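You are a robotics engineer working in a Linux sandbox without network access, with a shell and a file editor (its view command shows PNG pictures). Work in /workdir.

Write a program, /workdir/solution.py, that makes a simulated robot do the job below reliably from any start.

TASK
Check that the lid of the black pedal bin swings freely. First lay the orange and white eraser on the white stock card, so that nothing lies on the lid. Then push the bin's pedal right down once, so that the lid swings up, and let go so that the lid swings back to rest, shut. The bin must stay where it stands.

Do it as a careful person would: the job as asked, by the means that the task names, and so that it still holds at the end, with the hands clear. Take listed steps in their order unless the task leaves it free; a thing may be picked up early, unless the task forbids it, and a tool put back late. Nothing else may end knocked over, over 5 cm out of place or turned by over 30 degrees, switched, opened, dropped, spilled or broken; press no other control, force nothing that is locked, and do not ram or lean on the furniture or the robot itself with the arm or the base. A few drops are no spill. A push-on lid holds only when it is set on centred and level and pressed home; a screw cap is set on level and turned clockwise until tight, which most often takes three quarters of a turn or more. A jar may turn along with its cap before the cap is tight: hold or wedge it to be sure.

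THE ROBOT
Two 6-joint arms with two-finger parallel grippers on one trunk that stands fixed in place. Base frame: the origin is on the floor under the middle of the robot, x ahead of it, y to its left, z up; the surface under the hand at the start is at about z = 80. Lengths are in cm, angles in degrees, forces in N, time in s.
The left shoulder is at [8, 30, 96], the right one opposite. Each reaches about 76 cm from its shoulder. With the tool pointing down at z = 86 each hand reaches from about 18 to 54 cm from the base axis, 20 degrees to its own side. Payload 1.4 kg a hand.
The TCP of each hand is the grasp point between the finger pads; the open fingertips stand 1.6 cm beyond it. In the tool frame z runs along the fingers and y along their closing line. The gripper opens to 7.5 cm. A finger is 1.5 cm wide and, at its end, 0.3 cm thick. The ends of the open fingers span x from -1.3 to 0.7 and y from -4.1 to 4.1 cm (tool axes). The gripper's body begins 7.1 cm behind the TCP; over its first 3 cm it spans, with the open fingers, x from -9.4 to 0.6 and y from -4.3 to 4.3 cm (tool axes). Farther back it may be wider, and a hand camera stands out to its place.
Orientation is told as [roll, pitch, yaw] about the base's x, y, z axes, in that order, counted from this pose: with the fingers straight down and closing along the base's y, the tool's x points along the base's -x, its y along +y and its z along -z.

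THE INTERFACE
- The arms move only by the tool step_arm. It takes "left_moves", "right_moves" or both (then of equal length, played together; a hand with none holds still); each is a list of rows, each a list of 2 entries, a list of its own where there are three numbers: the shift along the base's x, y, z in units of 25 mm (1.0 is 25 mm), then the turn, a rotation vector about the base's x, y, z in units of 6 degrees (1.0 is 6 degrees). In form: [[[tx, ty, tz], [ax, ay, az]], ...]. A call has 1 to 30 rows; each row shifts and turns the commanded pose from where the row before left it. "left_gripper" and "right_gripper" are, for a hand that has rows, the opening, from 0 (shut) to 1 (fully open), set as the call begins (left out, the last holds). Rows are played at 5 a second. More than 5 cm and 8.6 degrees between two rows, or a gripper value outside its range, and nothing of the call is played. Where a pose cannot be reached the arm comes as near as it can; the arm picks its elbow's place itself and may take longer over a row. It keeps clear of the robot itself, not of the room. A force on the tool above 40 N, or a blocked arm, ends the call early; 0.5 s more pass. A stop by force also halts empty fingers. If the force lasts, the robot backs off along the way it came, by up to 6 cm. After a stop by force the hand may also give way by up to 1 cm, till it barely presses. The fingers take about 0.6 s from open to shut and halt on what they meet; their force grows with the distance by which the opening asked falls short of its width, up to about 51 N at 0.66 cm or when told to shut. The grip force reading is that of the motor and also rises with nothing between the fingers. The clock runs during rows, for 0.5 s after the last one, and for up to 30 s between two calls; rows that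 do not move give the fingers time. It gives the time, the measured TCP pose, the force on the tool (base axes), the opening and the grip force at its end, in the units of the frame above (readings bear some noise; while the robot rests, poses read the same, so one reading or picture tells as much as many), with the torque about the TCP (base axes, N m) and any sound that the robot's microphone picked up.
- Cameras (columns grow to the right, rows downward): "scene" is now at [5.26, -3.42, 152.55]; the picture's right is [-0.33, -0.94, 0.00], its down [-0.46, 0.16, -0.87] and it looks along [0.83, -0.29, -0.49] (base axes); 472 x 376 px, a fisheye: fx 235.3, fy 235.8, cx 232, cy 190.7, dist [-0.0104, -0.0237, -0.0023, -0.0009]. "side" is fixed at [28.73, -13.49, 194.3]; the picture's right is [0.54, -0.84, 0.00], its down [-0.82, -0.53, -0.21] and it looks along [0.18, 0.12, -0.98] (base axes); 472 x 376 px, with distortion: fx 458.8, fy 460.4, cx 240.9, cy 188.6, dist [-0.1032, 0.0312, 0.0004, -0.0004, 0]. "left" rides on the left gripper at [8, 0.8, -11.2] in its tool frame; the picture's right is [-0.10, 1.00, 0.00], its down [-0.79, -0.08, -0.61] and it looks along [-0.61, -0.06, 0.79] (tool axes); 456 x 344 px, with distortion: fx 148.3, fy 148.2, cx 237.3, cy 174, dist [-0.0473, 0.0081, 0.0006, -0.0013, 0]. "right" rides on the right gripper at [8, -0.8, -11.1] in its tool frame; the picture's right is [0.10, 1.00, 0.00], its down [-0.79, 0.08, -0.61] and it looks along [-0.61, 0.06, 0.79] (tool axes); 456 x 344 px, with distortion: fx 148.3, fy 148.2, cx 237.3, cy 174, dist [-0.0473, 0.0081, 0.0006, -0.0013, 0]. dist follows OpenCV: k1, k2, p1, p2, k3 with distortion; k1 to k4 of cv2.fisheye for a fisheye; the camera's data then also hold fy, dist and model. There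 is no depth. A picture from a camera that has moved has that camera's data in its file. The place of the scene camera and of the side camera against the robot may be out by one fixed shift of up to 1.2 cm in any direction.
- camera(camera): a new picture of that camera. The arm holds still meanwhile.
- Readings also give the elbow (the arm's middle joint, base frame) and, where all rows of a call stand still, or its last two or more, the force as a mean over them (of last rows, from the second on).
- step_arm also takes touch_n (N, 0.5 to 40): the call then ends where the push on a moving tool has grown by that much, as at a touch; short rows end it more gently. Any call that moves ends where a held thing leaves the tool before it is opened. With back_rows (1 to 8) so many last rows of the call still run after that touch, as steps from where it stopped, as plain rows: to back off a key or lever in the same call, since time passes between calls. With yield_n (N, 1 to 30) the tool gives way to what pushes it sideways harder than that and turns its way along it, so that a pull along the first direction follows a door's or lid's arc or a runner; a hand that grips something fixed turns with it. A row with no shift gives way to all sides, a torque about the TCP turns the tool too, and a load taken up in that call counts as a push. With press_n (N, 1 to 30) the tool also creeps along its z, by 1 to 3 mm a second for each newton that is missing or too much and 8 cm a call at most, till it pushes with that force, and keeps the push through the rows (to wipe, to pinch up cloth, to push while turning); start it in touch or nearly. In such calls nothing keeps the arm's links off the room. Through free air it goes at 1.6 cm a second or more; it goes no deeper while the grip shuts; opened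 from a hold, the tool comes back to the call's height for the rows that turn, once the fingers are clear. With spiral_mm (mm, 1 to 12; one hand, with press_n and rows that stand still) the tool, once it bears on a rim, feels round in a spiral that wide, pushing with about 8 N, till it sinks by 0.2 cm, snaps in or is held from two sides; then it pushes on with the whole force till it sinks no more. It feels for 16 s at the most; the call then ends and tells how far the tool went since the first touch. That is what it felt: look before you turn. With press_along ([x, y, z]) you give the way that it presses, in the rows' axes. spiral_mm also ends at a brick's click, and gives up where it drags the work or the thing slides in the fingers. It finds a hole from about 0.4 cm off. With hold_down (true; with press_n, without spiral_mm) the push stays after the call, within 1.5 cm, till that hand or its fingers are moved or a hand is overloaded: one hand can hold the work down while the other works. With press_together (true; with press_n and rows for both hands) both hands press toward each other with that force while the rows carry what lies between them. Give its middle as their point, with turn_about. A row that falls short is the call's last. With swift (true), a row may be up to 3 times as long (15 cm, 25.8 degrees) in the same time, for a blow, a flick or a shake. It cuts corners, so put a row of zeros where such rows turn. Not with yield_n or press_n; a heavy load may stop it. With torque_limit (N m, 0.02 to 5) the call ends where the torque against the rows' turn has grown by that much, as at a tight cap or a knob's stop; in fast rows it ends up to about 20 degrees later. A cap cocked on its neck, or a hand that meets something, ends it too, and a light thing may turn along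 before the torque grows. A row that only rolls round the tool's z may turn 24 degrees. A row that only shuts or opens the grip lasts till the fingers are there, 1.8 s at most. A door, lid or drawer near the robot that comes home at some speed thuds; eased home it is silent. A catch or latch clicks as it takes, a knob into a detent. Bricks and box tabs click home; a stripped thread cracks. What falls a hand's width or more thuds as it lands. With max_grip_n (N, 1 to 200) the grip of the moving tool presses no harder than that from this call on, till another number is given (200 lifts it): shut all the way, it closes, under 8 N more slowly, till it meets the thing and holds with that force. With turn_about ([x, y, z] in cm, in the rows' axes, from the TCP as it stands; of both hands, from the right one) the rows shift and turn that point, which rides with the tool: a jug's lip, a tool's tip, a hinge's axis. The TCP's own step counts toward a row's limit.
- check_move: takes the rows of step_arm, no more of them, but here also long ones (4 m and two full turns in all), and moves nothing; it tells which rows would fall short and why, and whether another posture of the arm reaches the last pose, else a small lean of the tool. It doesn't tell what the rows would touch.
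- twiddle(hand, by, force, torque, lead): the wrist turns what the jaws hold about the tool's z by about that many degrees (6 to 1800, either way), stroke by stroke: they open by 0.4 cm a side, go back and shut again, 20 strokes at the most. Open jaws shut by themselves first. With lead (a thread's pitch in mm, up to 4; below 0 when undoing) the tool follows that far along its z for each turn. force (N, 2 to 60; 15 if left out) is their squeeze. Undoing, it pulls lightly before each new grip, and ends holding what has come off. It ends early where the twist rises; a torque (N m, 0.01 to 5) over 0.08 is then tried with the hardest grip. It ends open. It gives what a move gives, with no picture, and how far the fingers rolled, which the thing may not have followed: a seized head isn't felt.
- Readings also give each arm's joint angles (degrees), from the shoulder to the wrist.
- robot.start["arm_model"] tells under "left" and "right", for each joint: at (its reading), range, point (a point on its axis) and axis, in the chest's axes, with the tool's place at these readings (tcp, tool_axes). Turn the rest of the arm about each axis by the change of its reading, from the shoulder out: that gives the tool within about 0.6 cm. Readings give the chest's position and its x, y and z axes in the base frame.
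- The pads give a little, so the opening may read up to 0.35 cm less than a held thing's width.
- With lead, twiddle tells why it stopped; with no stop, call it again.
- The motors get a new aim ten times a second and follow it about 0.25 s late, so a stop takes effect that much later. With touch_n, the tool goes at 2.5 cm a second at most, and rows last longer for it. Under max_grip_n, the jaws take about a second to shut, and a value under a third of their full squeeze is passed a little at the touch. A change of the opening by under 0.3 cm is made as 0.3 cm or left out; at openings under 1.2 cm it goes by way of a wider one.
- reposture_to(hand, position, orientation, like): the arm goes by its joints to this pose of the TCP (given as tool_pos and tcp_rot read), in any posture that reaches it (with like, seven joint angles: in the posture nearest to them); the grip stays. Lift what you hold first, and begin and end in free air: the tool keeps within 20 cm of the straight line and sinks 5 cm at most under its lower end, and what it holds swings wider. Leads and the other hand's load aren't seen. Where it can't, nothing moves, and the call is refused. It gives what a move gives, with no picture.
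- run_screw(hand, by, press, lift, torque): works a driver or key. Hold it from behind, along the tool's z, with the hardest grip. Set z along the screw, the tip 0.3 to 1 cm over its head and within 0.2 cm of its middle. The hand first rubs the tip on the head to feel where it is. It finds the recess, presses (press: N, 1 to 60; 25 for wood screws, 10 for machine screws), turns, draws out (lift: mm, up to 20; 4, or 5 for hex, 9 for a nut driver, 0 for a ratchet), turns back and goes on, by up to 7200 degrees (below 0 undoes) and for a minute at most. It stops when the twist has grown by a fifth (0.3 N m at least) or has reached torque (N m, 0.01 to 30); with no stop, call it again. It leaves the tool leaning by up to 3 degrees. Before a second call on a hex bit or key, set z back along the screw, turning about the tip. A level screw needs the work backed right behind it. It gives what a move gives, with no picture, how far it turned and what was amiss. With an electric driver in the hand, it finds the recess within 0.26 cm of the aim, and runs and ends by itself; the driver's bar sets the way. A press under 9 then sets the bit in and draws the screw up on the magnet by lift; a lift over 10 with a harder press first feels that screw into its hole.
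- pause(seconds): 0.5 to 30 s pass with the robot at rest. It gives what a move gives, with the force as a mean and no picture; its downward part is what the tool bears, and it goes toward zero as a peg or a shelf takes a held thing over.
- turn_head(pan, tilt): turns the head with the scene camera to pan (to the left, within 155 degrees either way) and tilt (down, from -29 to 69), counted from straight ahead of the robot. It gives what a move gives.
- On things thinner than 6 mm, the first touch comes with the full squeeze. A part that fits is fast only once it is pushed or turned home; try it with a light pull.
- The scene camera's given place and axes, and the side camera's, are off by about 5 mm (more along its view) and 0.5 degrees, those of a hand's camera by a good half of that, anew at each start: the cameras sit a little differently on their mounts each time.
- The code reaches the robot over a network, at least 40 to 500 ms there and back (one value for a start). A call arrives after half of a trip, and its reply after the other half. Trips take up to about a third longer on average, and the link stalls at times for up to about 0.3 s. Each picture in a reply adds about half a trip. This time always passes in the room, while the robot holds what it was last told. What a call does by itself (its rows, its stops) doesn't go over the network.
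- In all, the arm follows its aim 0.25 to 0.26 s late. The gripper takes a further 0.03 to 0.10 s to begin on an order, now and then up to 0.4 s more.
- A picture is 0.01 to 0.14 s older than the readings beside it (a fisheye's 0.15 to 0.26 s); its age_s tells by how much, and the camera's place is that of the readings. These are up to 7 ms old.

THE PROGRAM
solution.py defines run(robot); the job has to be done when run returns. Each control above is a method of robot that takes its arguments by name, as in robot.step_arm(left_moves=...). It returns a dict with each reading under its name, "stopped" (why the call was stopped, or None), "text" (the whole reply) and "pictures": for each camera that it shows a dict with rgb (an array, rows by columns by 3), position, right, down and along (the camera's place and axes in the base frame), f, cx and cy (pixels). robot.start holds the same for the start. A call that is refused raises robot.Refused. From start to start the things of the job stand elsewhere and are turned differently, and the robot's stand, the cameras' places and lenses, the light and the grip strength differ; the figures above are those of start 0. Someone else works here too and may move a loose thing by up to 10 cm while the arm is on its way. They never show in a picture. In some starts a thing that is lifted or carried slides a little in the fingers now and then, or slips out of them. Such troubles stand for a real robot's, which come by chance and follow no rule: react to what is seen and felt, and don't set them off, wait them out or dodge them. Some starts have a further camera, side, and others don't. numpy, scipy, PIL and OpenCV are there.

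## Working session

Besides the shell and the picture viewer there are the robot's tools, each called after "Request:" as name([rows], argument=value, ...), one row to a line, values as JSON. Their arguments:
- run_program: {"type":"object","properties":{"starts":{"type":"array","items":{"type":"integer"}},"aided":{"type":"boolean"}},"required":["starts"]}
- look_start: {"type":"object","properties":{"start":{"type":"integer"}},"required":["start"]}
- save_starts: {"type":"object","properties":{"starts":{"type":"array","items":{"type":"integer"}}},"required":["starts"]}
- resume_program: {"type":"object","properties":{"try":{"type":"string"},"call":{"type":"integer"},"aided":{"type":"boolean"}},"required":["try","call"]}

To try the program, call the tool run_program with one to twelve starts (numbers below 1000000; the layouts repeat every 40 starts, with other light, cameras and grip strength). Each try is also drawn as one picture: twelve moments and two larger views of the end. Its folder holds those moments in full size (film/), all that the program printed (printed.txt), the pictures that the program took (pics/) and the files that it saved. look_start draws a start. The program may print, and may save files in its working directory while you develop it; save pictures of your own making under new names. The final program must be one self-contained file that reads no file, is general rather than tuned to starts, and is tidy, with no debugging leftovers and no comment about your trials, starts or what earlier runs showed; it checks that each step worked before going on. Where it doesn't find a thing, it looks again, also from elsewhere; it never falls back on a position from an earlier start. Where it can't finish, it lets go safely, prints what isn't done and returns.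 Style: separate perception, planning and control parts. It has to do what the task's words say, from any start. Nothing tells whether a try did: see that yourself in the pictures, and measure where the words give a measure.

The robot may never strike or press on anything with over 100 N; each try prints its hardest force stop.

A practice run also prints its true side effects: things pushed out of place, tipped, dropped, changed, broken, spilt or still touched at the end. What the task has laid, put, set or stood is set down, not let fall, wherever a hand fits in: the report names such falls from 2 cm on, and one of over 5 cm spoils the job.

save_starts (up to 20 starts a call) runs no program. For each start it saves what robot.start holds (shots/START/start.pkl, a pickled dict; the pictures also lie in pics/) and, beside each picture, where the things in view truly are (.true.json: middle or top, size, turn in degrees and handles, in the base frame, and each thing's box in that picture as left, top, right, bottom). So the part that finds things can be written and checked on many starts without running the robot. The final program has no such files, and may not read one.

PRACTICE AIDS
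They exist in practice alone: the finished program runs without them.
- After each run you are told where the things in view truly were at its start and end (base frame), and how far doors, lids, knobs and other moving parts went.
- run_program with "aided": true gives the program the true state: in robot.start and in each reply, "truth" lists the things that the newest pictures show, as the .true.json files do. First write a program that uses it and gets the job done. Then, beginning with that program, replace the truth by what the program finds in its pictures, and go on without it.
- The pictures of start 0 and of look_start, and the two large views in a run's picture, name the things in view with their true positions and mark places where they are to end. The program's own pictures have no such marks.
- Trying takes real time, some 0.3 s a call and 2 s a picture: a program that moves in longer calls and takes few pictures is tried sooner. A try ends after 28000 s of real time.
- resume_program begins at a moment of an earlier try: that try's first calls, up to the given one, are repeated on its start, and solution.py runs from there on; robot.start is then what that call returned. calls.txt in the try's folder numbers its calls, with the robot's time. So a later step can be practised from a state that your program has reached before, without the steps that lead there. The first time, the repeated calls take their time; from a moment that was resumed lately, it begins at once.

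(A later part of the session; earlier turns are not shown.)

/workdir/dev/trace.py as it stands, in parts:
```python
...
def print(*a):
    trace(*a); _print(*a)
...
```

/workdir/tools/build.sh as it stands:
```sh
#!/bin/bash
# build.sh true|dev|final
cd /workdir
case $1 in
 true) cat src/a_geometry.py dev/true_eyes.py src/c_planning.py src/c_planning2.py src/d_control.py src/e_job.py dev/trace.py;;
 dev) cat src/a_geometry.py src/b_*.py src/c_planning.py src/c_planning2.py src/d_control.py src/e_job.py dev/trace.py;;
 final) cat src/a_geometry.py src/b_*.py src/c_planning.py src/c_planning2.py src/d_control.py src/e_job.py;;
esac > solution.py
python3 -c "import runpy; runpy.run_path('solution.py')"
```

Request:
run_program(starts=[30,31,32,33,34,35,36,37,38,39], aided=false)

```text
start 30: the program ran to its end; ended at 205 s after 111 calls; force stops 0; side effects: none; picture: runs/027_start30/film.png
truly, at the start (base frame, cm): eraser middle [54.8, -17.0, 119.4], turned 50.0 degrees; stock card middle [43.9, 7.5, 80.0], turned -127.0 degrees; pedal middle [41.5, -15.0, 83.9], turned to -0.0 degrees (shut 0.0, open 6.0); sponge middle [63.0, 28.0, 81.6]; spray bottle middle [62.5, 43.0, 93.5], turned -70.0 degrees; pedal bin middle [55.0, -15.0, 97.2], turned -90.0 degrees; spray bottle trigger middle [61.2, 46.4, 102.5], turned to -0.0 degrees (shut 0.0, open 20.0); rubber stamp middle [63.0, -43.0, 83.9], turned -90.0 degrees; pedal bin lid middle [54.9, -15.0, 116.3], turned to -0.0 degrees (shut 0.0, open 94.0); ink pad middle [72.0, -34.0, 80.8], turned -90.0 degrees; microfibre cloth middle [81.2, 32.7, 81.9], its own corners [[85.3, 43.1, 80.3], [90.8, 30.3, 80.3], [73.9, 25.5, 80.3], [81.5, 38.3, 84.5]], 32% lying open
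truly, at the end (base frame, cm): eraser middle [43.4, 7.3, 80.7], turned 44.0 degrees; stock card middle [43.9, 7.8, 80.0], turned -127.0 degrees; pedal middle [41.5, -15.0, 83.9], turned to -0.0 degrees (shut 0.0, open 6.0); spray bottle trigger middle [61.2, 46.4, 102.5], turned to -0.0 degrees (shut 0.0, open 20.0); spray bottle middle [62.5, 43.0, 93.5], turned -70.0 degrees; pedal bin middle [55.0, -15.0, 97.2], turned -90.0 degrees; rubber stamp middle [63.0, -43.0, 83.9], turned -90.0 degrees; pedal bin lid middle [54.9, -15.0, 116.3], turned to -0.0 degrees (shut 0.0, open 94.0); sponge middle [63.0, 28.0, 81.6]; ink pad middle [72.0, -34.0, 80.8], turned -90.0 degrees
truly, parts that move: pedal turns from 0 (shut) to 6 (open) degrees: -0 at the start, -0 to 6.5 on the way, -0 at the end; spray bottle trigger turns from 0 (shut) to 20 (open) degrees: -0 at the start, -0 to -0 on the way, -0 at the end; pedal bin lid turns from 0 (shut) to 94 (open) degrees: -0 at the start, -0 to 27.1 on the way, -0 at the end
Trying again: the fingers didn't meet the pedal.
Done: the eraser lies on the card, and the lid swung up and fell shut again.

start 31: the program ran to its end; ended at 206 s after 133 calls; force stops 0; side effects: none; picture: runs/027_start31/film.png
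truly, at the start (base frame, cm): eraser middle [61.1, -11.7, 119.4], turned 40.0 degrees; stock card middle [50.2, 25.1, 80.0], turned -166.0 degrees; pedal middle [46.5, -10.0, 83.9], turned to -0.0 degrees (shut 0.0, open 6.0); pedal bin middle [60.0, -10.0, 97.2], turned -90.0 degrees; sponge middle [68.0, 33.0, 81.6]; rubber stamp middle [68.0, -38.0, 83.9], turned -90.0 degrees; spray bottle middle [67.5, 48.0, 93.5], turned -70.0 degrees; ink pad middle [77.0, -29.0, 80.8], turned -90.0 degrees; spray bottle trigger middle [66.2, 51.4, 102.5], turned to -0.0 degrees (shut 0.0, open 20.0); pedal bin lid middle [59.9, -10.0, 116.3], turned to -0.0 degrees (shut 0.0, open 94.0)
truly, at the end (base frame, cm): eraser middle [50.5, 25.9, 80.7], turned -3.0 degrees; stock card middle [50.3, 25.6, 80.0], turned -166.0 degrees; pedal middle [46.5, -10.0, 83.9], turned to -0.0 degrees (shut 0.0, open 6.0); spray bottle trigger middle [66.2, 51.4, 102.5], turned to -0.0 degrees (shut 0.0, open 20.0); spray bottle middle [67.5, 48.0, 93.5], turned -70.0 degrees; rubber stamp middle [68.0, -38.0, 83.9], turned -90.0 degrees; sponge middle [68.0, 33.0, 81.6]; pedal bin middle [60.0, -10.0, 97.2], turned -90.0 degrees; pedal bin lid middle [59.9, -10.0, 116.3], turned to -0.0 degrees (shut 0.0, open 94.0)
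truly, parts that move: pedal turns from 0 (shut) to 6 (open) degrees: -0 at the start, -0 to 6.5 on the way, -0 at the end; spray bottle trigger turns from 0 (shut) to 20 (open) degrees: -0 at the start, -0 to -0 on the way, -0 at the end; pedal bin lid turns from 0 (shut) to 94 (open) degrees: -0 at the start, -0 to 27.4 on the way, -0 at the end
Done: the eraser lies on the card, and the lid swung up and fell shut again.

start 32: the program ran to its end; ended at 181 s after 115 calls; force stops 0; side effects: none; picture: runs/027_start32/film.png
truly, at the start (base frame, cm): eraser middle [49.8, -14.9, 119.6], turned -132.0 degrees; stock card middle [43.0, 6.0, 80.0], turned 23.0 degrees; pedal middle [36.5, -15.0, 83.9], turned to -0.0 degrees (shut 0.0, open 6.0); sponge middle [58.0, 28.0, 81.6]; spray bottle middle [57.5, 43.0, 93.5], turned -70.0 degrees; pedal bin middle [50.0, -15.0, 97.2], turned -90.0 degrees; spray bottle trigger middle [56.2, 46.4, 102.5], turned to -0.0 degrees (shut 0.0, open 20.0); rubber stamp middle [58.0, -43.0, 83.9], turned -90.0 degrees; ink pad middle [67.0, -34.0, 80.8], turned -90.0 degrees; pedal bin lid middle [49.9, -15.0, 116.3], turned to -0.0 degrees (shut 0.0, open 94.0); microfibre cloth middle [76.2, 32.7, 81.9], its own corners [[80.3, 43.1, 80.3], [85.8, 30.3, 80.3], [68.9, 25.5, 80.3], [76.5, 38.3, 84.5]], 32% lying open; price card middle [75.3, 10.0, 84.4], turned -90.0 degrees
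truly, at the end (base frame, cm): eraser middle [44.3, 5.9, 80.7], turned -148.0 degrees; stock card middle [43.2, 5.6, 80.0], turned 23.0 degrees; pedal middle [36.5, -15.0, 83.9], turned to -0.0 degrees (shut 0.0, open 6.0); spray bottle trigger middle [56.2, 46.4, 102.5], turned to -0.0 degrees (shut 0.0, open 20.0); spray bottle middle [57.5, 43.0, 93.5], turned -70.0 degrees; rubber stamp middle [58.0, -43.0, 83.9], turned -90.0 degrees; pedal bin middle [50.0, -15.0, 97.2], turned -90.0 degrees; sponge middle [58.0, 28.0, 81.6]; pedal bin lid middle [49.9, -15.0, 116.3], turned to -0.0 degrees (shut 0.0, open 94.0); ink pad middle [67.0, -34.0, 80.8], turned -90.0 degrees
truly, parts that move: pedal turns from 0 (shut) to 6 (open) degrees: -0 at the start, -0 to 6.5 on the way, -0 at the end; spray bottle trigger turns from 0 (shut) to 20 (open) degrees: -0 at the start, -0 to -0 on the way, -0 at the end; pedal bin lid turns from 0 (shut) to 94 (open) degrees: -0 at the start, -0 to 68.2 on the way, -0 at the end
Trying again: the right arm stopped: stopped in row 6 (right hand): the held thing left the tool; the commanded pose is now the measured one.
Done: the eraser lies on the card, and the lid swung up and fell shut again.

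start 33: the program ran to its end; ended at 133 s after 89 calls; force stops 0; side effects: none; picture: runs/027_start33/film.png
truly, at the start (base frame, cm): eraser middle [51.6, -10.3, 119.3], turned 120.0 degrees; stock card middle [62.0, 11.7, 80.0], turned 157.0 degrees; pedal middle [41.5, -10.0, 83.9], turned to -0.0 degrees (shut 0.0, open 6.0); sponge middle [63.0, 33.0, 81.6]; pedal bin middle [55.0, -10.0, 97.2], turned -90.0 degrees; rubber stamp middle [63.0, -38.0, 83.9], turned -90.0 degrees; spray bottle middle [62.5, 48.0, 93.5], turned -70.0 degrees; ink pad middle [72.0, -29.0, 80.8], turned -90.0 degrees; pedal bin lid middle [54.9, -10.0, 116.3], turned to -0.0 degrees (shut 0.0, open 94.0); microfibre cloth middle [81.2, 37.7, 81.9], its own corners [[85.3, 48.1, 80.3], [90.8, 35.3, 80.3], [73.9, 30.5, 80.3], [81.5, 43.3, 84.5]], 32% lying open; price card middle [80.3, 15.0, 84.4], turned -90.0 degrees; label roll middle [83.0, -29.0, 83.1], turned -90.0 degrees; print key middle [71.2, -61.6, 85.2], slid to -0.0 (shut 0.0, open 0.3)
truly, at the end (base frame, cm): eraser middle [61.5, 12.0, 80.7], turned 161.0 degrees; stock card middle [62.0, 11.7, 80.0], turned 157.0 degrees; pedal middle [41.5, -10.0, 83.9], turned to -0.0 degrees (shut 0.0, open 6.0); spray bottle trigger middle [61.2, 51.4, 102.5], turned to -0.0 degrees (shut 0.0, open 20.0); spray bottle middle [62.5, 48.0, 93.5], turned -70.0 degrees; rubber stamp middle [63.0, -38.0, 83.9], turned -90.0 degrees; sponge middle [63.0, 33.0, 81.6]; pedal bin middle [55.0, -10.0, 97.2], turned -90.0 degrees; pedal bin lid middle [54.9, -10.0, 116.3], turned to -0.0 degrees (shut 0.0, open 94.0); ink pad middle [72.0, -29.0, 80.8], turned -90.0 degrees
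truly, parts that move: pedal turns from 0 (shut) to 6 (open) degrees: -0 at the start, -0 to 6.5 on the way, -0 at the end; pedal bin lid turns from 0 (shut) to 94 (open) degrees: -0 at the start, -0 to 27.9 on the way, -0 at the end; print key slides from 0 (shut) to 3 (open) mm: -0 at the start, -0 to -0 on the way, -0 at the end; spray bottle trigger turns from 0 (shut) to 20 (open) degrees: -0 at the start, -0 to -0 on the way, -0 at the end
Done: the eraser lies on the card, and the lid swung up and fell shut again.

start 34: the program ran to its end; ended at 204 s after 125 calls; force stops 0; side effects: none; picture: runs/027_start34/film.png
truly, at the start (base frame, cm): eraser middle [57.8, -9.5, 119.4], turned 40.0 degrees; stock card middle [47.5, 10.9, 80.0], turned -58.0 degrees; pedal middle [41.5, -10.0, 83.9], turned to -0.0 degrees (shut 0.0, open 6.0); sponge middle [63.0, 33.0, 81.6]; pedal bin middle [55.0, -10.0, 97.2], turned -90.0 degrees; rubber stamp middle [63.0, -38.0, 83.9], turned -90.0 degrees; spray bottle middle [62.5, 48.0, 93.5], turned -70.0 degrees; ink pad middle [72.0, -29.0, 80.8], turned -90.0 degrees; spray bottle trigger middle [61.2, 51.4, 102.5], turned to -0.0 degrees (shut 0.0, open 20.0); pedal bin lid middle [54.9, -10.0, 116.3], turned to -0.0 degrees (shut 0.0, open 94.0); microfibre cloth middle [81.2, 37.7, 81.9], its own corners [[85.3, 48.1, 80.3], [90.8, 35.3, 80.3], [73.9, 30.5, 80.3], [81.5, 43.3, 84.5]], 32% lying open; price card middle [80.3, 15.0, 84.4], turned -90.0 degrees; label roll middle [83.0, -29.0, 83.1], turned -90.0 degrees; print key middle [71.2, -61.6, 85.2], slid to -0.0 (shut 0.0, open 0.3)
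truly, at the end (base frame, cm): eraser middle [48.1, 10.1, 80.7], turned 31.0 degrees; stock card middle [47.7, 10.4, 80.0], turned -58.0 degrees; pedal middle [41.5, -10.0, 83.9], turned to -0.0 degrees (shut 0.0, open 6.0); spray bottle trigger middle [61.2, 51.4, 102.5], turned to -0.0 degrees (shut 0.0, open 20.0); spray bottle middle [62.5, 48.0, 93.5], turned -70.0 degrees; rubber stamp middle [63.0, -38.0, 83.9], turned -90.0 degrees; sponge middle [63.0, 33.0, 81.6]; pedal bin middle [55.0, -10.0, 97.2], turned -90.0 degrees; pedal bin lid middle [54.9, -10.0, 116.3], turned to -0.0 degrees (shut 0.0, open 94.0); ink pad middle [72.0, -29.0, 80.8], turned -90.0 degrees
truly, parts that move: pedal turns from 0 (shut) to 6 (open) degrees: -0 at the start, -0 to 6.5 on the way, -0 at the end; spray bottle trigger turns from 0 (shut) to 20 (open) degrees: -0 at the start, -0 to -0 on the way, -0 at the end; pedal bin lid turns from 0 (shut) to 94 (open) degrees: -0 at the start, -0 to 40 on the way, -0 at the end; print key slides from 0 (shut) to 3 (open) mm: -0 at the start, -0 to -0 on the way, -0 at the end
Trying again: the eraser isn't where it was.
Trying again: the eraser isn't where it was.
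Done: the eraser lies on the card, and the lid swung up and fell shut again.

start 35: the program ran to its end; ended at 170 s after 85 calls; force stops 0; side effects: none; picture: runs/027_start35/film.png
truly, at the start (base frame, cm): eraser middle [55.4, -10.4, 119.5], turned 148.0 degrees; stock card middle [40.9, 10.7, 80.0], turned 62.0 degrees; pedal middle [41.5, -10.0, 83.9], turned to -0.0 degrees (shut 0.0, open 6.0); sponge middle [63.0, 33.0, 81.6]; pedal bin middle [55.0, -10.0, 97.2], turned -90.0 degrees; rubber stamp middle [63.0, -38.0, 83.9], turned -90.0 degrees; spray bottle middle [62.5, 48.0, 93.5], turned -70.0 degrees; ink pad middle [72.0, -29.0, 80.8], turned -90.0 degrees; spray bottle trigger middle [61.2, 51.4, 102.5], turned to -0.0 degrees (shut 0.0, open 20.0); pedal bin lid middle [54.9, -10.0, 116.3], turned to -0.0 degrees (shut 0.0, open 94.0); microfibre cloth middle [81.2, 37.7, 81.9], its own corners [[85.3, 48.1, 80.3], [90.8, 35.3, 80.3], [73.9, 30.5, 80.3], [81.5, 43.3, 84.5]], 32% lying open; label roll middle [83.0, -29.0, 83.1], turned -90.0 degrees; price card middle [80.3, 15.0, 84.4], turned -90.0 degrees; print key middle [71.2, -61.6, 85.2], slid to -0.0 (shut 0.0, open 0.3)
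truly, at the end (base frame, cm): eraser middle [40.7, 10.9, 80.7], turned 151.0 degrees; stock card middle [41.1, 10.4, 80.0], turned 62.0 degrees; pedal middle [41.5, -10.0, 83.9], turned to -0.0 degrees (shut 0.0, open 6.0); spray bottle trigger middle [61.2, 51.4, 102.5], turned to -0.0 degrees (shut 0.0, open 20.0); spray bottle middle [62.5, 48.0, 93.5], turned -70.0 degrees; rubber stamp middle [63.0, -38.0, 83.9], turned -90.0 degrees; sponge middle [63.0, 33.0, 81.6]; pedal bin middle [55.0, -10.0, 97.2], turned -90.0 degrees; pedal bin lid middle [54.9, -10.0, 116.3], turned to -0.0 degrees (shut 0.0, open 94.0); ink pad middle [72.0, -29.0, 80.8], turned -90.0 degrees
truly, parts that move: pedal turns from 0 (shut) to 6 (open) degrees: -0 at the start, -0 to 6.5 on the way, -0 at the end; spray bottle trigger turns from 0 (shut) to 20 (open) degrees: -0 at the start, -0 to -0 on the way, -0 at the end; pedal bin lid turns from 0 (shut) to 94 (open) degrees: -0 at the start, -0 to 29.4 on the way, -0 at the end; print key slides from 0 (shut) to 3 (open) mm: -0 at the start, -0 to -0 on the way, -0 at the end
Done: the eraser lies on the card, and the lid swung up and fell shut again.

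start 36: the program ran to its end; ended at 150 s after 85 calls; force stops 0; side effects: none; picture: runs/027_start36/film.png
truly, at the start (base frame, cm): eraser middle [60.6, -11.2, 119.5], turned 69.0 degrees; stock card middle [42.3, 14.7, 80.0], turned 120.0 degrees; pedal middle [46.5, -10.0, 83.9], turned to -0.0 degrees (shut 0.0, open 6.0); pedal bin middle [60.0, -10.0, 97.2], turned -90.0 degrees; sponge middle [68.0, 33.0, 81.6]; rubber stamp middle [68.0, -38.0, 83.9], turned -90.0 degrees; spray bottle middle [67.5, 48.0, 93.5], turned -70.0 degrees; ink pad middle [77.0, -29.0, 80.8], turned -90.0 degrees; spray bottle trigger middle [66.2, 51.4, 102.5], turned to -0.0 degrees (shut 0.0, open 20.0); pedal bin lid middle [59.9, -10.0, 116.3], turned to -0.0 degrees (shut 0.0, open 94.0)
truly, at the end (base frame, cm): eraser middle [41.8, 15.0, 80.7], turned 70.0 degrees; stock card middle [41.9, 14.9, 80.0], turned 120.0 degrees; pedal middle [46.5, -10.0, 83.9], turned to -0.0 degrees (shut 0.0, open 6.0); spray bottle trigger middle [66.2, 51.4, 102.5], turned to -0.0 degrees (shut 0.0, open 20.0); spray bottle middle [67.5, 48.0, 93.5], turned -70.0 degrees; rubber stamp middle [68.0, -38.0, 83.9], turned -90.0 degrees; sponge middle [68.0, 33.0, 81.6]; pedal bin middle [60.0, -10.0, 97.2], turned -90.0 degrees; pedal bin lid middle [59.9, -10.0, 116.3], turned to -0.0 degrees (shut 0.0, open 94.0)
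truly, parts that move: pedal turns from 0 (shut) to 6 (open) degrees: -0 at the start, -0 to 6.5 on the way, -0 at the end; spray bottle trigger turns from 0 (shut) to 20 (open) degrees: -0 at the start, -0 to -0 on the way, -0 at the end; pedal bin lid turns from 0 (shut) to 94 (open) degrees: -0 at the start, -0 to 35.3 on the way, -0 at the end
Done: the eraser lies on the card, and the lid swung up and fell shut again.

start 37: the program ran to its end; ended at 151 s after 85 calls; force stops 0; side effects: none; picture: runs/027_start37/film.png
truly, at the start (base frame, cm): eraser middle [56.8, -10.2, 119.5], turned -133.0 degrees; stock card middle [42.5, 12.7, 80.0], turned 87.0 degrees; pedal middle [41.5, -10.0, 83.9], turned to -0.0 degrees (shut 0.0, open 6.0); sponge middle [63.0, 33.0, 81.6]; pedal bin middle [55.0, -10.0, 97.2], turned -90.0 degrees; rubber stamp middle [63.0, -38.0, 83.9], turned -90.0 degrees; spray bottle middle [62.5, 48.0, 93.5], turned -70.0 degrees; ink pad middle [72.0, -29.0, 80.8], turned -90.0 degrees; spray bottle trigger middle [61.2, 51.4, 102.5], turned to -0.0 degrees (shut 0.0, open 20.0); pedal bin lid middle [54.9, -10.0, 116.3], turned to -0.0 degrees (shut 0.0, open 94.0); microfibre cloth middle [81.2, 37.7, 81.9], its own corners [[85.3, 48.1, 80.3], [90.8, 35.3, 80.3], [73.9, 30.5, 80.3], [81.5, 43.3, 84.5]], 32% lying open; price card middle [80.3, 15.0, 84.4], turned -90.0 degrees; label roll middle [83.0, -29.0, 83.1], turned -90.0 degrees; print key middle [71.2, -61.6, 85.2], slid to -0.0 (shut 0.0, open 0.3)
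truly, at the end (base frame, cm): eraser middle [42.4, 14.0, 80.7], turned -118.0 degrees; stock card middle [42.2, 13.0, 80.0], turned 87.0 degrees; pedal middle [41.5, -10.0, 83.9], turned to -0.0 degrees (shut 0.0, open 6.0); spray bottle trigger middle [61.2, 51.4, 102.5], turned to -0.0 degrees (shut 0.0, open 20.0); spray bottle middle [62.5, 48.0, 93.5], turned -70.0 degrees; rubber stamp middle [63.0, -38.0, 83.9], turned -90.0 degrees; sponge middle [63.0, 33.0, 81.6]; pedal bin middle [55.0, -10.0, 97.2], turned -90.0 degrees; pedal bin lid middle [54.9, -10.0, 116.3], turned to -0.0 degrees (shut 0.0, open 94.0); ink pad middle [72.0, -29.0, 80.8], turned -90.0 degrees
truly, parts that move: pedal turns from 0 (shut) to 6 (open) degrees: -0 at the start, -0 to 6.5 on the way, -0 at the end; spray bottle trigger turns from 0 (shut) to 20 (open) degrees: -0 at the start, -0 to -0 on the way, -0 at the end; pedal bin lid turns from 0 (shut) to 94 (open) degrees: -0 at the start, -0 to 28.9 on the way, -0 at the end; print key slides from 0 (shut) to 3 (open) mm: -0 at the start, -0 to -0 on the way, -0 at the end
Done: the eraser lies on the card, and the lid swung up and fell shut again.

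start 38: the program ran to its end; ended at 173 s after 102 calls; force stops 0; side effects: none; picture: runs/027_start38/film.png
truly, at the start (base frame, cm): eraser middle [55.2, -13.7, 119.3], turned 3.0 degrees; stock card middle [45.6, 23.7, 80.0], turned 65.0 degrees; pedal middle [41.5, -10.0, 83.9], turned to -0.0 degrees (shut 0.0, open 6.0); sponge middle [63.0, 33.0, 81.6]; pedal bin middle [55.0, -10.0, 97.2], turned -90.0 degrees; rubber stamp middle [63.0, -38.0, 83.9], turned -90.0 degrees; spray bottle middle [62.5, 48.0, 93.5], turned -70.0 degrees; ink pad middle [72.0, -29.0, 80.8], turned -90.0 degrees; spray bottle trigger middle [61.2, 51.4, 102.5], turned to -0.0 degrees (shut 0.0, open 20.0); pedal bin lid middle [54.9, -10.0, 116.3], turned to -0.0 degrees (shut 0.0, open 94.0); microfibre cloth middle [81.2, 37.7, 81.9], its own corners [[85.3, 48.1, 80.3], [90.8, 35.3, 80.3], [73.9, 30.5, 80.3], [81.5, 43.3, 84.5]], 32% lying open; label roll middle [83.0, -29.0, 83.1], turned -90.0 degrees; price card middle [80.3, 15.0, 84.4], turned -90.0 degrees; print key middle [71.2, -61.6, 85.2], slid to -0.0 (shut 0.0, open 0.3)
truly, at the end (base frame, cm): eraser middle [46.4, 24.0, 80.7], turned 53.0 degrees; stock card middle [45.6, 23.7, 80.0], turned 65.0 degrees; pedal middle [41.5, -10.0, 83.9], turned to -0.0 degrees (shut 0.0, open 6.0); spray bottle trigger middle [61.2, 51.4, 102.5], turned to -0.0 degrees (shut 0.0, open 20.0); spray bottle middle [62.5, 48.0, 93.5], turned -70.0 degrees; rubber stamp middle [63.0, -38.0, 83.9], turned -90.0 degrees; sponge middle [63.0, 33.0, 81.6]; pedal bin middle [55.0, -10.0, 97.2], turned -90.0 degrees; pedal bin lid middle [54.9, -10.0, 116.3], turned to -0.0 degrees (shut 0.0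, open 94.0); ink pad middle [72.0, -29.0, 80.8], turned -90.0 degrees
truly, parts that move: pedal turns from 0 (shut) to 6 (open) degrees: -0 at the start, -0 to 6.5 on the way, -0 at the end; spray bottle trigger turns from 0 (shut) to 20 (open) degrees: -0 at the start, -0 to -0 on the way, -0 at the end; pedal bin lid turns from 0 (shut) to 94 (open) degrees: -0 at the start, -0 to 46.9 on the way, -0 at the end; print key slides from 0 (shut) to 3 (open) mm: -0 at the start, -0 to -0 on the way, -0 at the end
Trying again: the eraser isn't where it was.
Done: the eraser lies on the card, and the lid swung up and fell shut again.

start 39: the program ran to its end; ended at 139 s after 82 calls; force stops 0; side effects: none; picture: runs/027_start39/film.png
truly, at the start (base frame, cm): eraser middle [60.8, -16.9, 119.4], turned 147.0 degrees; stock card middle [49.7, 13.5, 80.0], turned 104.0 degrees; pedal middle [46.5, -15.0, 83.9], turned to -0.0 degrees (shut 0.0, open 6.0); pedal bin middle [60.0, -15.0, 97.2], turned -90.0 degrees; sponge middle [68.0, 28.0, 81.6]; spray bottle middle [67.5, 43.0, 93.5], turned -70.0 degrees; rubber stamp middle [68.0, -43.0, 83.9], turned -90.0 degrees; spray bottle trigger middle [66.2, 46.4, 102.5], turned to -0.0 degrees (shut 0.0, open 20.0); ink pad middle [77.0, -34.0, 80.8], turned -90.0 degrees; pedal bin lid middle [59.9, -15.0, 116.3], turned to -0.0 degrees (shut 0.0, open 94.0)
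truly, at the end (base frame, cm): eraser middle [49.2, 14.4, 80.7], turned -114.0 degrees; stock card middle [49.6, 13.6, 80.0], turned 104.0 degrees; pedal middle [46.5, -15.0, 83.9], turned to -0.0 degrees (shut 0.0, open 6.0); spray bottle trigger middle [66.2, 46.4, 102.5], turned to -0.0 degrees (shut 0.0, open 20.0); spray bottle middle [67.5, 43.0, 93.5], turned -70.0 degrees; pedal bin middle [60.0, -15.0, 97.2], turned -90.0 degrees; pedal bin lid middle [59.9, -15.0, 116.3], turned to -0.0 degrees (shut 0.0, open 94.0); rubber stamp middle [68.0, -43.0, 83.9], turned -90.0 degrees; sponge middle [68.0, 28.0, 81.6]
truly, parts that move: pedal turns from 0 (shut) to 6 (open) degrees: -0 at the start, -0 to 6.5 on the way, -0 at the end; spray bottle trigger turns from 0 (shut) to 20 (open) degrees: -0 at the start, -0 to -0 on the way, -0 at the end; pedal bin lid turns from 0 (shut) to 94 (open) degrees: -0 at the start, -0 to 33.2 on the way, -0 at the end
Done: the eraser lies on the card, and the lid swung up and fell shut again.
```

View /workdir/runs/027_start30/film.png

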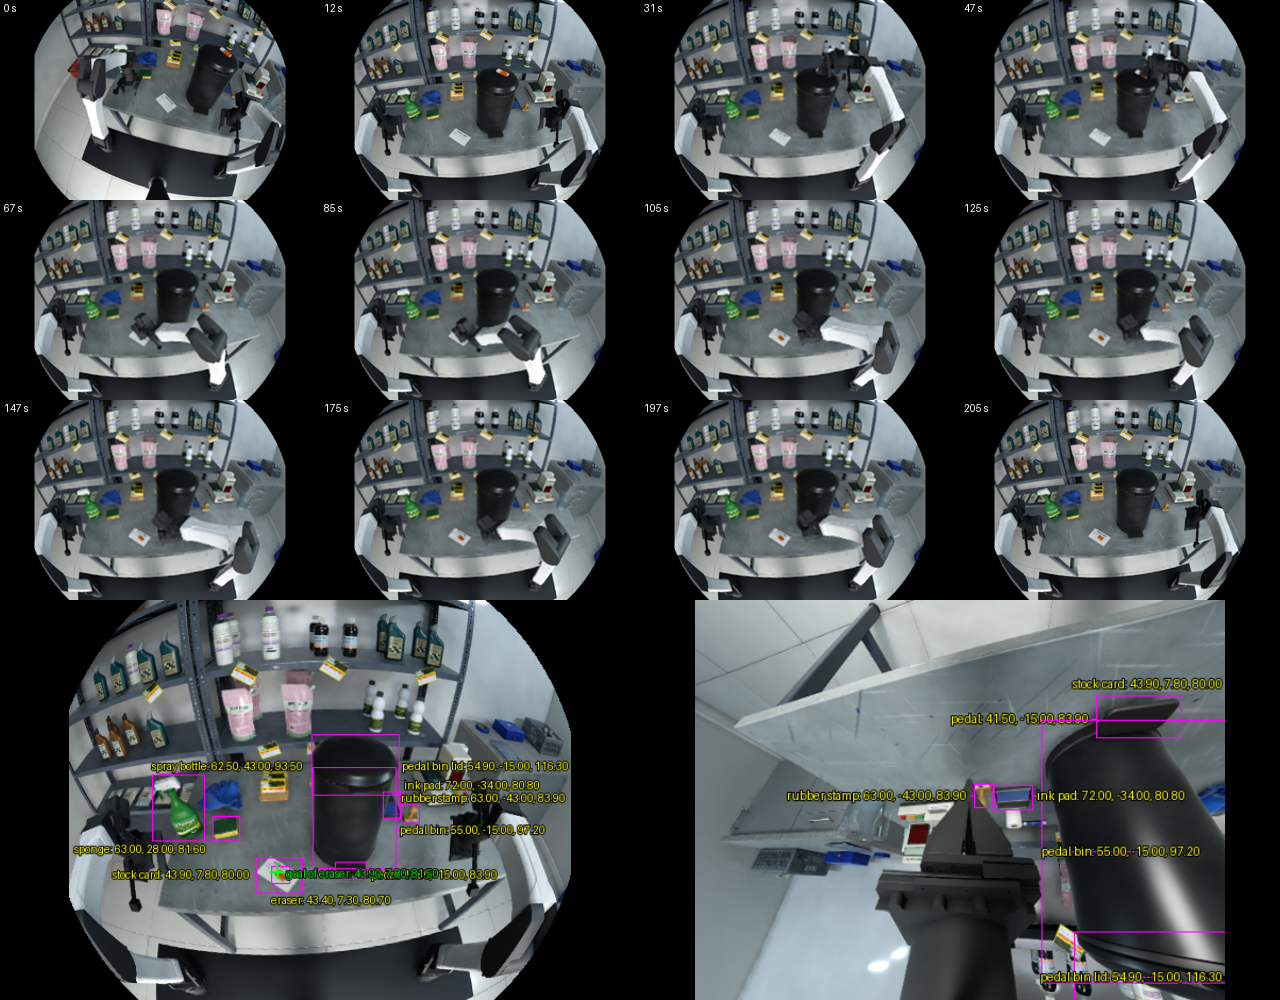

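```bash
cd /workdir && ls runs/027_start30 runs/027_start30/pics | head -80; cut -c1-260 runs/027_start30/calls.txt | sed -n 50,112p
```

```text
runs/027_start30:
calls.txt
film
film.png
pics
printed.txt
solution.py

runs/027_start30/pics:
000_left.json
000_left.png
000_right.json
000_right.png
000_scene.json
000_scene.png
000_side.json
000_side.png
006_scene.json
006_scene.png
007_scene.json
007_scene.png
008_side.json
008_side.png
010_right.json
010_right.png
011_scene.json
011_scene.png
012_side.json
012_side.png
014_right.json
014_right.png
017_right.json
017_right.png
022_scene.json
022_scene.png
023_side.json
023_side.png
041_right.json
041_right.png
065_scene.json
065_scene.png
068_right.json
068_right.png
070_right.json
070_right.png
093_scene.json
093_scene.png
096_right.json
096_right.png
098_right.json
098_right.png
127_scene.json
127_scene.png
133_scene.json
133_scene.png
134_scene.json
134_scene.png
50 88.1 s pause
51 90.9 s step_arm
52 95.8 s step_arm
53 96.2 s camera
54 104.6 s step_arm
55 105.0 s camera
56 109.2 s step_arm
57 109.6 s camera
58 111.9 s step_arm
59 113.2 s step_arm
60 114.6 s step_arm
61 116.0 s step_arm
62 117.4 s step_arm
63 118.7 s step_arm
64 120.1 s step_arm
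65 121.4 s step_arm
66 122.7 s step_arm
67 123.9 s step_arm
68 125.2 s step_arm
69 126.5 s step_arm
70 127.8 s step_arm
71 129.1 s step_arm
72 130.3 s step_arm
73 131.7 s step_arm
74 133.7 s step_arm
75 139.1 s step_arm
76 139.5 s camera
77 147.4 s step_arm
78 147.8 s camera
79 151.9 s step_arm
80 152.3 s camera
81 154.5 s step_arm
82 155.9 s step_arm
83 157.4 s step_arm
84 158.7 s step_arm
85 160.0 s step_arm
86 161.3 s step_arm
87 162.6 s step_arm
88 163.9 s step_arm
89 165.1 s step_arm
90 166.4 s step_arm
91 167.7 s step_arm
92 169.0 s step_arm
93 170.3 s step_arm
94 171.6 s step_arm
95 173.1 s step_arm
96 174.6 s step_arm
97 176.1 s step_arm
98 177.5 s step_arm
99 179.0 s step_arm
100 180.5 s step_arm
101 182.0 s step_arm
102 183.4 s step_arm
103 184.9 s step_arm
104 186.5 s step_arm
105 186.8 s camera
106 194.0 s step_arm
107 196.8 s step_arm
108 198.3 s step_arm
109 203.7 s step_arm
110 204.1 s camera
111 204.7 s camera
```

```bash
cd /workdir && ls runs/027_start30/film; python3 - <<'E'
from PIL import Image
import glob
fs=sorted(glob.glob('runs/027_start30/film/*'))
print(fs)
ims=[Image.open(f) for f in fs]
print([i.size for i in ims])
E
```

```text
00_0s.png
01_12s.png
02_31s.png
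03_47s.png
04_67s.png
05_85s.png
06_105s.png
07_125s.png
08_147s.png
09_175s.png
10_197s.png
11_205s.png
['runs/027_start30/film/00_0s.png', 'runs/027_start30/film/01_12s.png', 'runs/027_start30/film/02_31s.png', 'runs/027_start30/film/03_47s.png', 'runs/027_start30/film/04_67s.png', 'runs/027_start30/film/05_85s.png', 'runs/027_start30/film/06_105s.png', 'runs/027_start30/film/07_125s.png', 'runs/027_start30/film/08_147s.png', 'runs/027_start30/film/09_175s.png', 'runs/027_start30/film/10_197s.png', 'runs/027_start30/film/11_205s.png']
[(640, 400), (640, 400), (640, 400), (640, 400), (640, 400), (640, 400), (640, 400), (640, 400), (640, 400), (640, 400), (640, 400), (640, 400)]
```

```bash
cd /workdir && cat dev/trace.py | head -80; cat tools/tr.sh
```

```text
# ---- development only
import pickle, traceback, time as _time
LOG=[]; STATE={}; MOVES=[]; NO_SIDE=False
_print=print
def trace(*a):
    with open('trace.txt','a') as f: _print(*a,file=f)
def print(*a):
    trace(*a); _print(*a)
def T(n):
    return STATE.get(n)
def flat(x):
    if isinstance(x,Pose): return ('P',x.p,x.R)
    if isinstance(x,Scene): return ('S',flat(x.bin),flat(x.card),flat(x.eraser))
    if isinstance(x,Hold): return ('H',x.side,x.lean,x.ahead,x.yaw)
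    if isinstance(x,tuple): return list(x)
    if isinstance(x,list): return [flat(y) for y in x]
    return x
class Spy:
    def __init__(s,robot):
        s.r=robot; s.start=dict(robot.start)
        if NO_SIDE: s.start['pictures']={k:v for k,v in robot.start['pictures'].items() if k!='side'}
        s.Refused=robot.Refused; s.note(robot.start)
    def note(s,r):
        for t in r.get('truth') or []: STATE[t['name']]=t
        if 'time' in r: STATE['time']=r['time']
        return r
    def step_arm(s,**k):
        r=s.note(s.r.step_arm(**k)); STATE['calls']=STATE.get('calls',0)+1
        if r['stopped'] or r.get('heard') or 'out of reach' in r['text']: trace('   !!',r['time'],r['stopped'],r.get('heard'),[l for l in r['text'].split('\n') if 'reach' in l])
        return r
    def turn_head(s,**k): return s.note(s.r.turn_head(**k))
    def pause(s,**k): return s.note(s.r.pause(**k))
    def camera(s,**k):
        r=s.note(s.r.camera(**k)); H=STATE['hands']
        LOG.append(dict(args=flat(STATE.get('args')),tag=STATE.get('tag'),cam=k['camera'],pic=r['pictures'][k['camera']],truth={n:t for n,t in STATE.items() if isinstance(t,dict) and 'centre' in t},seen=[t['name'] for t in r.get('truth') or []],
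            mounts=STATE['eyes'].mount_errors,hands={n:(h.pose.p,h.pose.R,h.gap,h.balls()) for n,h in H.items()}))
        return r
def er():
    t=T('eraser'); return f"E{t['centre']} y{t['yaw']} t{t['tilt']}" if t else ''
def cd():
    t=T('stock card'); return f" C{t['centre'][:2]} y{t['yaw']}" if t else ''
def traced(cls,name,fmt):
    f=getattr(cls,name)
    def g(s,*a,**k):
        STATE['tag']=name if cls.__name__.endswith('Eyes') else STATE.get('tag')
        if cls.__name__=='Eyes': STATE['args']=[x for x in a if not isinstance(x,Hand)]
        r=f(s,*a,**k); m=fmt(s,r,*a)
        if m is not None: trace(f"{STATE.get('time',0):6.1f} {name}",m)
        return r
    setattr(cls,name,g)
def gs(g): return f"{g.hold.side} c{g.cost:.1f} h{g.heading:.0f} l{g.hold.lean} a{g.hold.ahead:.1f} {'L' if g.hold.endwise else 'W'}{' SWEEP' if g.sweep.any() else ''} {g.pose.p.round(1)}"
def ps(p): return p and f"{p.p.round(1)} y{p.yaw:.0f}"
def hs(h): return f"{h.pose.p} lag{(h.pose.p-h.aimed.p).round(1)} F{h.force.round()} gap {h.gap}"
traced(Job,'choose_grasp',lambda s,r:gs(r)+f" skew {wrap(r.heading-s.scene.eraser.yaw,180):.0f}")
traced(Hand,'sweep',lambda s,r,w:hs(s)+' '+er())
traced(Job,'straddle_eraser',lambda s,r,h,g:gs(g))
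traced(Job,'release_on',lambda s,r,h,p:f"h{p.heading:.0f} l{p.lean} c{p.cost:.1f} {p.eraser.p.round(1)} "+er()+cd())
traced(Job,'rise',lambda s,r,h,*a:f"gap {h.gap} "+er())
traced(Hand,'land',lambda s,r,h,fl,**k:f"{r:.2f} free {fl:.1f} "+hs(s)+' '+er())
traced(Hand,'grip',lambda s,r,*a:f"{a} gap {s.gap} "+er())
traced(Hand,'press',lambda s,r,*a:f"{r:.2f} "+hs(s)+f" pedal {(T('pedal') or {}).get('now')}")
traced(Eyes,'survey',lambda s,r,*a:f"bin {ps(r.bin)} card {ps(r.card)} er {ps(r.eraser)} "+er()+cd())
traced(Eyes,'look_around',lambda s,r,*a:f"card {ps(r.card)} er {ps(r.eraser)} "+er()+cd())
def _o(s,r):
    b=STATE.get('orange0') or r
    if traceback.extract_stack()[-3].name!='check_unmoved': STATE['orange0']=b=r
    return ' '.join(f"{len(n)*a:.1f}/{(np.linalg.norm(n[:,None]-o,axis=2).min(1,initial=99)>0.8).sum()*a:.1f}" for (o,_),(n,a) in zip(b,r))+' '+er()
traced(Eyes,'orange_from_above',_o)
for _n in('look_at_lid','look_at_eraser'): traced(Eyes,_n,lambda s,r,*a:f"bin turn {turn_between(turn_by(180*UP),r.bin.R).round(1)} er {ps(r.eraser)} "+er())
traced(Eyes,'look_at_card',lambda s,r,*a:f"card {ps(r[0].card)} tilt {r[1].lean-np.degrees(np.arccos(-a[0].pose.R[2,2])):.0f} a{r[1].ahead:.1f} "+er()+cd())
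traced(Eyes,'look_at_pedal',lambda s,r,*a:r and f"{pedal_spot(r).round(1)} turn {turn_between(turn_by(180*UP),r.R).round(1)}")
traced(Eyes,'lid_angle',lambda s,r,*a:r)
_play=Hand.play
def _p(s,rows,*a,**k):
    try: _play(s,rows,*a,**k)
    finally: MOVES.append(dict(t=STATE.get('time'),side=s.side,aim=flat(s.aimed),pose=flat(s.pose),gap=s.gap,force=s.force,rows=len(rows),er=T('eraser'),card=T('stock card'),fn=[f.name for f in traceback.extract_stack()[-7:-1] if len(f.name)>2]))
Hand.play=_p
_init=Job.__init__
#!/bin/bash
# tr.sh run [head]
sed 's/  */ /g; s/\[ /[/g' runs/$1/trace.txt | cut -c1-${3:-190} | head -${2:-100}
```

```bash
cd /workdir && cp solution.py /tmp/solution_027.py && cp -r src /tmp/src_v5 && python3 - <<'E'
from PIL import Image
import glob
fs=['runs/027_start30/film/06_105s.png','runs/027_start30/film/07_125s.png','runs/027_start30/film/08_147s.png','runs/027_start30/film/09_175s.png']
W=Image.new('RGB',(4*330,520+2*258))
for i,f in enumerate(fs):
    W.paste(Image.open(f).crop((290,100,455,360)).resize((330,520),Image.LANCZOS),(i*330,0))
for i,f in enumerate(['068_right','070_right','096_right','098_right']):
    W.paste(Image.open(f'runs/027_start30/pics/{f}.png').resize((342,258)),((i%2)*342,520+(i//2)*258))
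W.paste(Image.open('runs/027_start30/pics/127_scene.png'),(700,560))
W.save('view/s30.png')
E
```

```text
(no output)
```

View /workdir/view/s30.png

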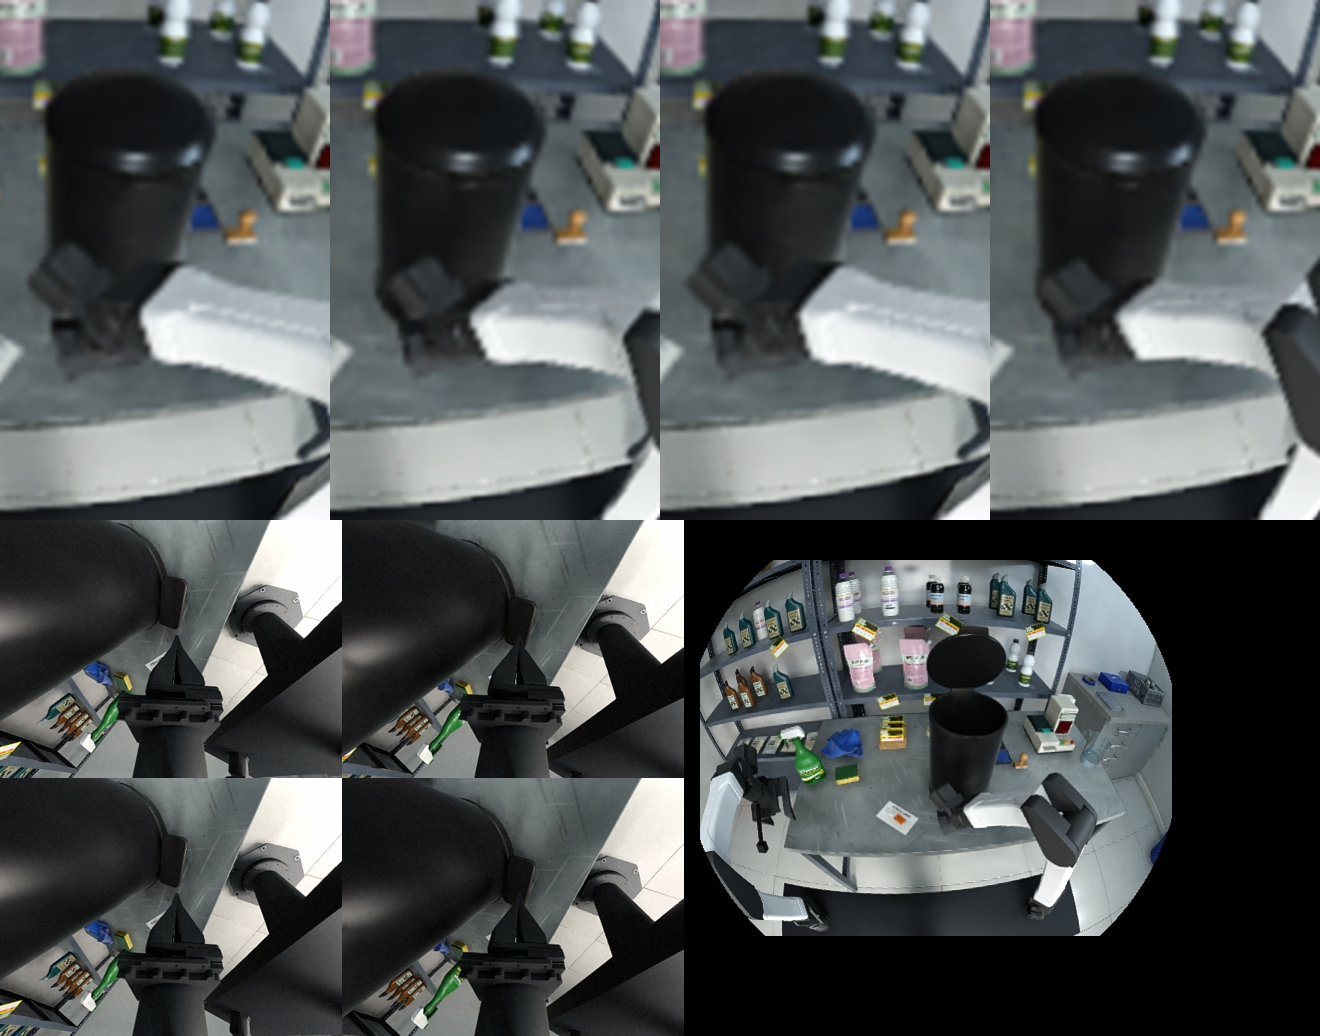

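```bash
cd /workdir && sed -n 80,120p dev/trace.py; tools/build.sh dev; grep -n "NO_SIDE=" solution.py
```

```text
_init=Job.__init__
def _i(s,robot):
    _init(s,robot); STATE['hands']=s.hands; STATE['eyes']=s.eyes; trace('mounts',{k:v.round(2).tolist() for k,v in s.eyes.mount_errors.items()},'side' in robot.start['pictures'])
Job.__init__=_i
_run=run
def run(robot):
    try: _run(Spy(robot))
    finally:
        pickle.dump(LOG,open('log.pkl','wb')); pickle.dump(MOVES,open('moves.pkl','wb')); trace('time',STATE.get('time'),'calls',STATE.get('calls'))
1698:LOG=[]; STATE={}; MOVES=[]; NO_SIDE=False
```

Request:
run_program(starts=[30,32], aided=true)

```text
start 30: the program ran to its end; ended at 219 s after 114 calls; force stops 0; side effects: none; picture: runs/028_start30/film.png
truly, at the start (base frame, cm): eraser middle [54.8, -17.0, 119.4], turned 50.0 degrees; stock card middle [43.9, 7.5, 80.0], turned -127.0 degrees; pedal middle [41.5, -15.0, 83.9], turned to -0.0 degrees (shut 0.0, open 6.0); sponge middle [63.0, 28.0, 81.6]; spray bottle middle [62.5, 43.0, 93.5], turned -70.0 degrees; pedal bin middle [55.0, -15.0, 97.2], turned -90.0 degrees; spray bottle trigger middle [61.2, 46.4, 102.5], turned to -0.0 degrees (shut 0.0, open 20.0); rubber stamp middle [63.0, -43.0, 83.9], turned -90.0 degrees; pedal bin lid middle [54.9, -15.0, 116.3], turned to -0.0 degrees (shut 0.0, open 94.0); ink pad middle [72.0, -34.0, 80.8], turned -90.0 degrees; microfibre cloth middle [81.2, 32.7, 81.9], its own corners [[85.3, 43.1, 80.3], [90.8, 30.3, 80.3], [73.9, 25.5, 80.3], [81.5, 38.3, 84.5]], 32% lying open
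truly, at the end (base frame, cm): eraser middle [43.4, 7.0, 80.7], turned 44.0 degrees; stock card middle [43.9, 7.5, 80.0], turned -127.0 degrees; pedal middle [41.5, -15.0, 83.9], turned to -0.0 degrees (shut 0.0, open 6.0); spray bottle trigger middle [61.2, 46.4, 102.5], turned to -0.0 degrees (shut 0.0, open 20.0); spray bottle middle [62.5, 43.0, 93.5], turned -70.0 degrees; pedal bin middle [55.0, -15.0, 97.2], turned -90.0 degrees; rubber stamp middle [63.0, -43.0, 83.9], turned -90.0 degrees; pedal bin lid middle [54.9, -15.0, 116.3], turned to -0.0 degrees (shut 0.0, open 94.0); sponge middle [63.0, 28.0, 81.6]; ink pad middle [72.0, -34.0, 80.8], turned -90.0 degrees
truly, parts that move: pedal turns from 0 (shut) to 6 (open) degrees: -0 at the start, -0 to -0 on the way, -0 at the end; spray bottle trigger turns from 0 (shut) to 20 (open) degrees: -0 at the start, -0 to -0 on the way, -0 at the end; pedal bin lid turns from 0 (shut) to 94 (open) degrees: -0 at the start, -0 to -0 on the way, -0 at the end
Trying again: the fingers didn't meet the pedal.
Trying again: the fingers didn't meet the pedal.
Trying again: the fingers didn't meet the pedal.
Not done: push the pedal right down and let go; see the lid shut and the eraser in place (the pedal didn't move).

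start 32: the program ran to its end; ended at 146 s after 89 calls; force stops 0; side effects: none; picture: runs/028_start32/film.png
truly, at the start (base frame, cm): eraser middle [49.8, -14.9, 119.6], turned -132.0 degrees; stock card middle [43.0, 6.0, 80.0], turned 23.0 degrees; pedal middle [36.5, -15.0, 83.9], turned to -0.0 degrees (shut 0.0, open 6.0); sponge middle [58.0, 28.0, 81.6]; spray bottle middle [57.5, 43.0, 93.5], turned -70.0 degrees; pedal bin middle [50.0, -15.0, 97.2], turned -90.0 degrees; spray bottle trigger middle [56.2, 46.4, 102.5], turned to -0.0 degrees (shut 0.0, open 20.0); rubber stamp middle [58.0, -43.0, 83.9], turned -90.0 degrees; ink pad middle [67.0, -34.0, 80.8], turned -90.0 degrees; pedal bin lid middle [49.9, -15.0, 116.3], turned to -0.0 degrees (shut 0.0, open 94.0); microfibre cloth middle [76.2, 32.7, 81.9], its own corners [[80.3, 43.1, 80.3], [85.8, 30.3, 80.3], [68.9, 25.5, 80.3], [76.5, 38.3, 84.5]], 32% lying open; price card middle [75.3, 10.0, 84.4], turned -90.0 degrees
truly, at the end (base frame, cm): eraser middle [44.1, 5.8, 80.7], turned -148.0 degrees; stock card middle [43.2, 5.6, 80.0], turned 23.0 degrees; pedal middle [36.5, -15.0, 83.9], turned to -0.0 degrees (shut 0.0, open 6.0); spray bottle trigger middle [56.2, 46.4, 102.5], turned to -0.0 degrees (shut 0.0, open 20.0); spray bottle middle [57.5, 43.0, 93.5], turned -70.0 degrees; pedal bin middle [50.0, -15.0, 97.2], turned -90.0 degrees; rubber stamp middle [58.0, -43.0, 83.9], turned -90.0 degrees; sponge middle [58.0, 28.0, 81.6]; pedal bin lid middle [49.9, -15.0, 116.3], turned to -0.0 degrees (shut 0.0, open 94.0); ink pad middle [67.0, -34.0, 80.8], turned -90.0 degrees
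truly, parts that move: pedal turns from 0 (shut) to 6 (open) degrees: -0 at the start, -0 to 6.5 on the way, -0 at the end; spray bottle trigger turns from 0 (shut) to 20 (open) degrees: -0 at the start, -0 to -0 on the way, -0 at the end; pedal bin lid turns from 0 (shut) to 94 (open) degrees: -0 at the start, -0 to 68.2 on the way, -0 at the end
Done: the eraser lies on the card, and the lid swung up and fell shut again.
```

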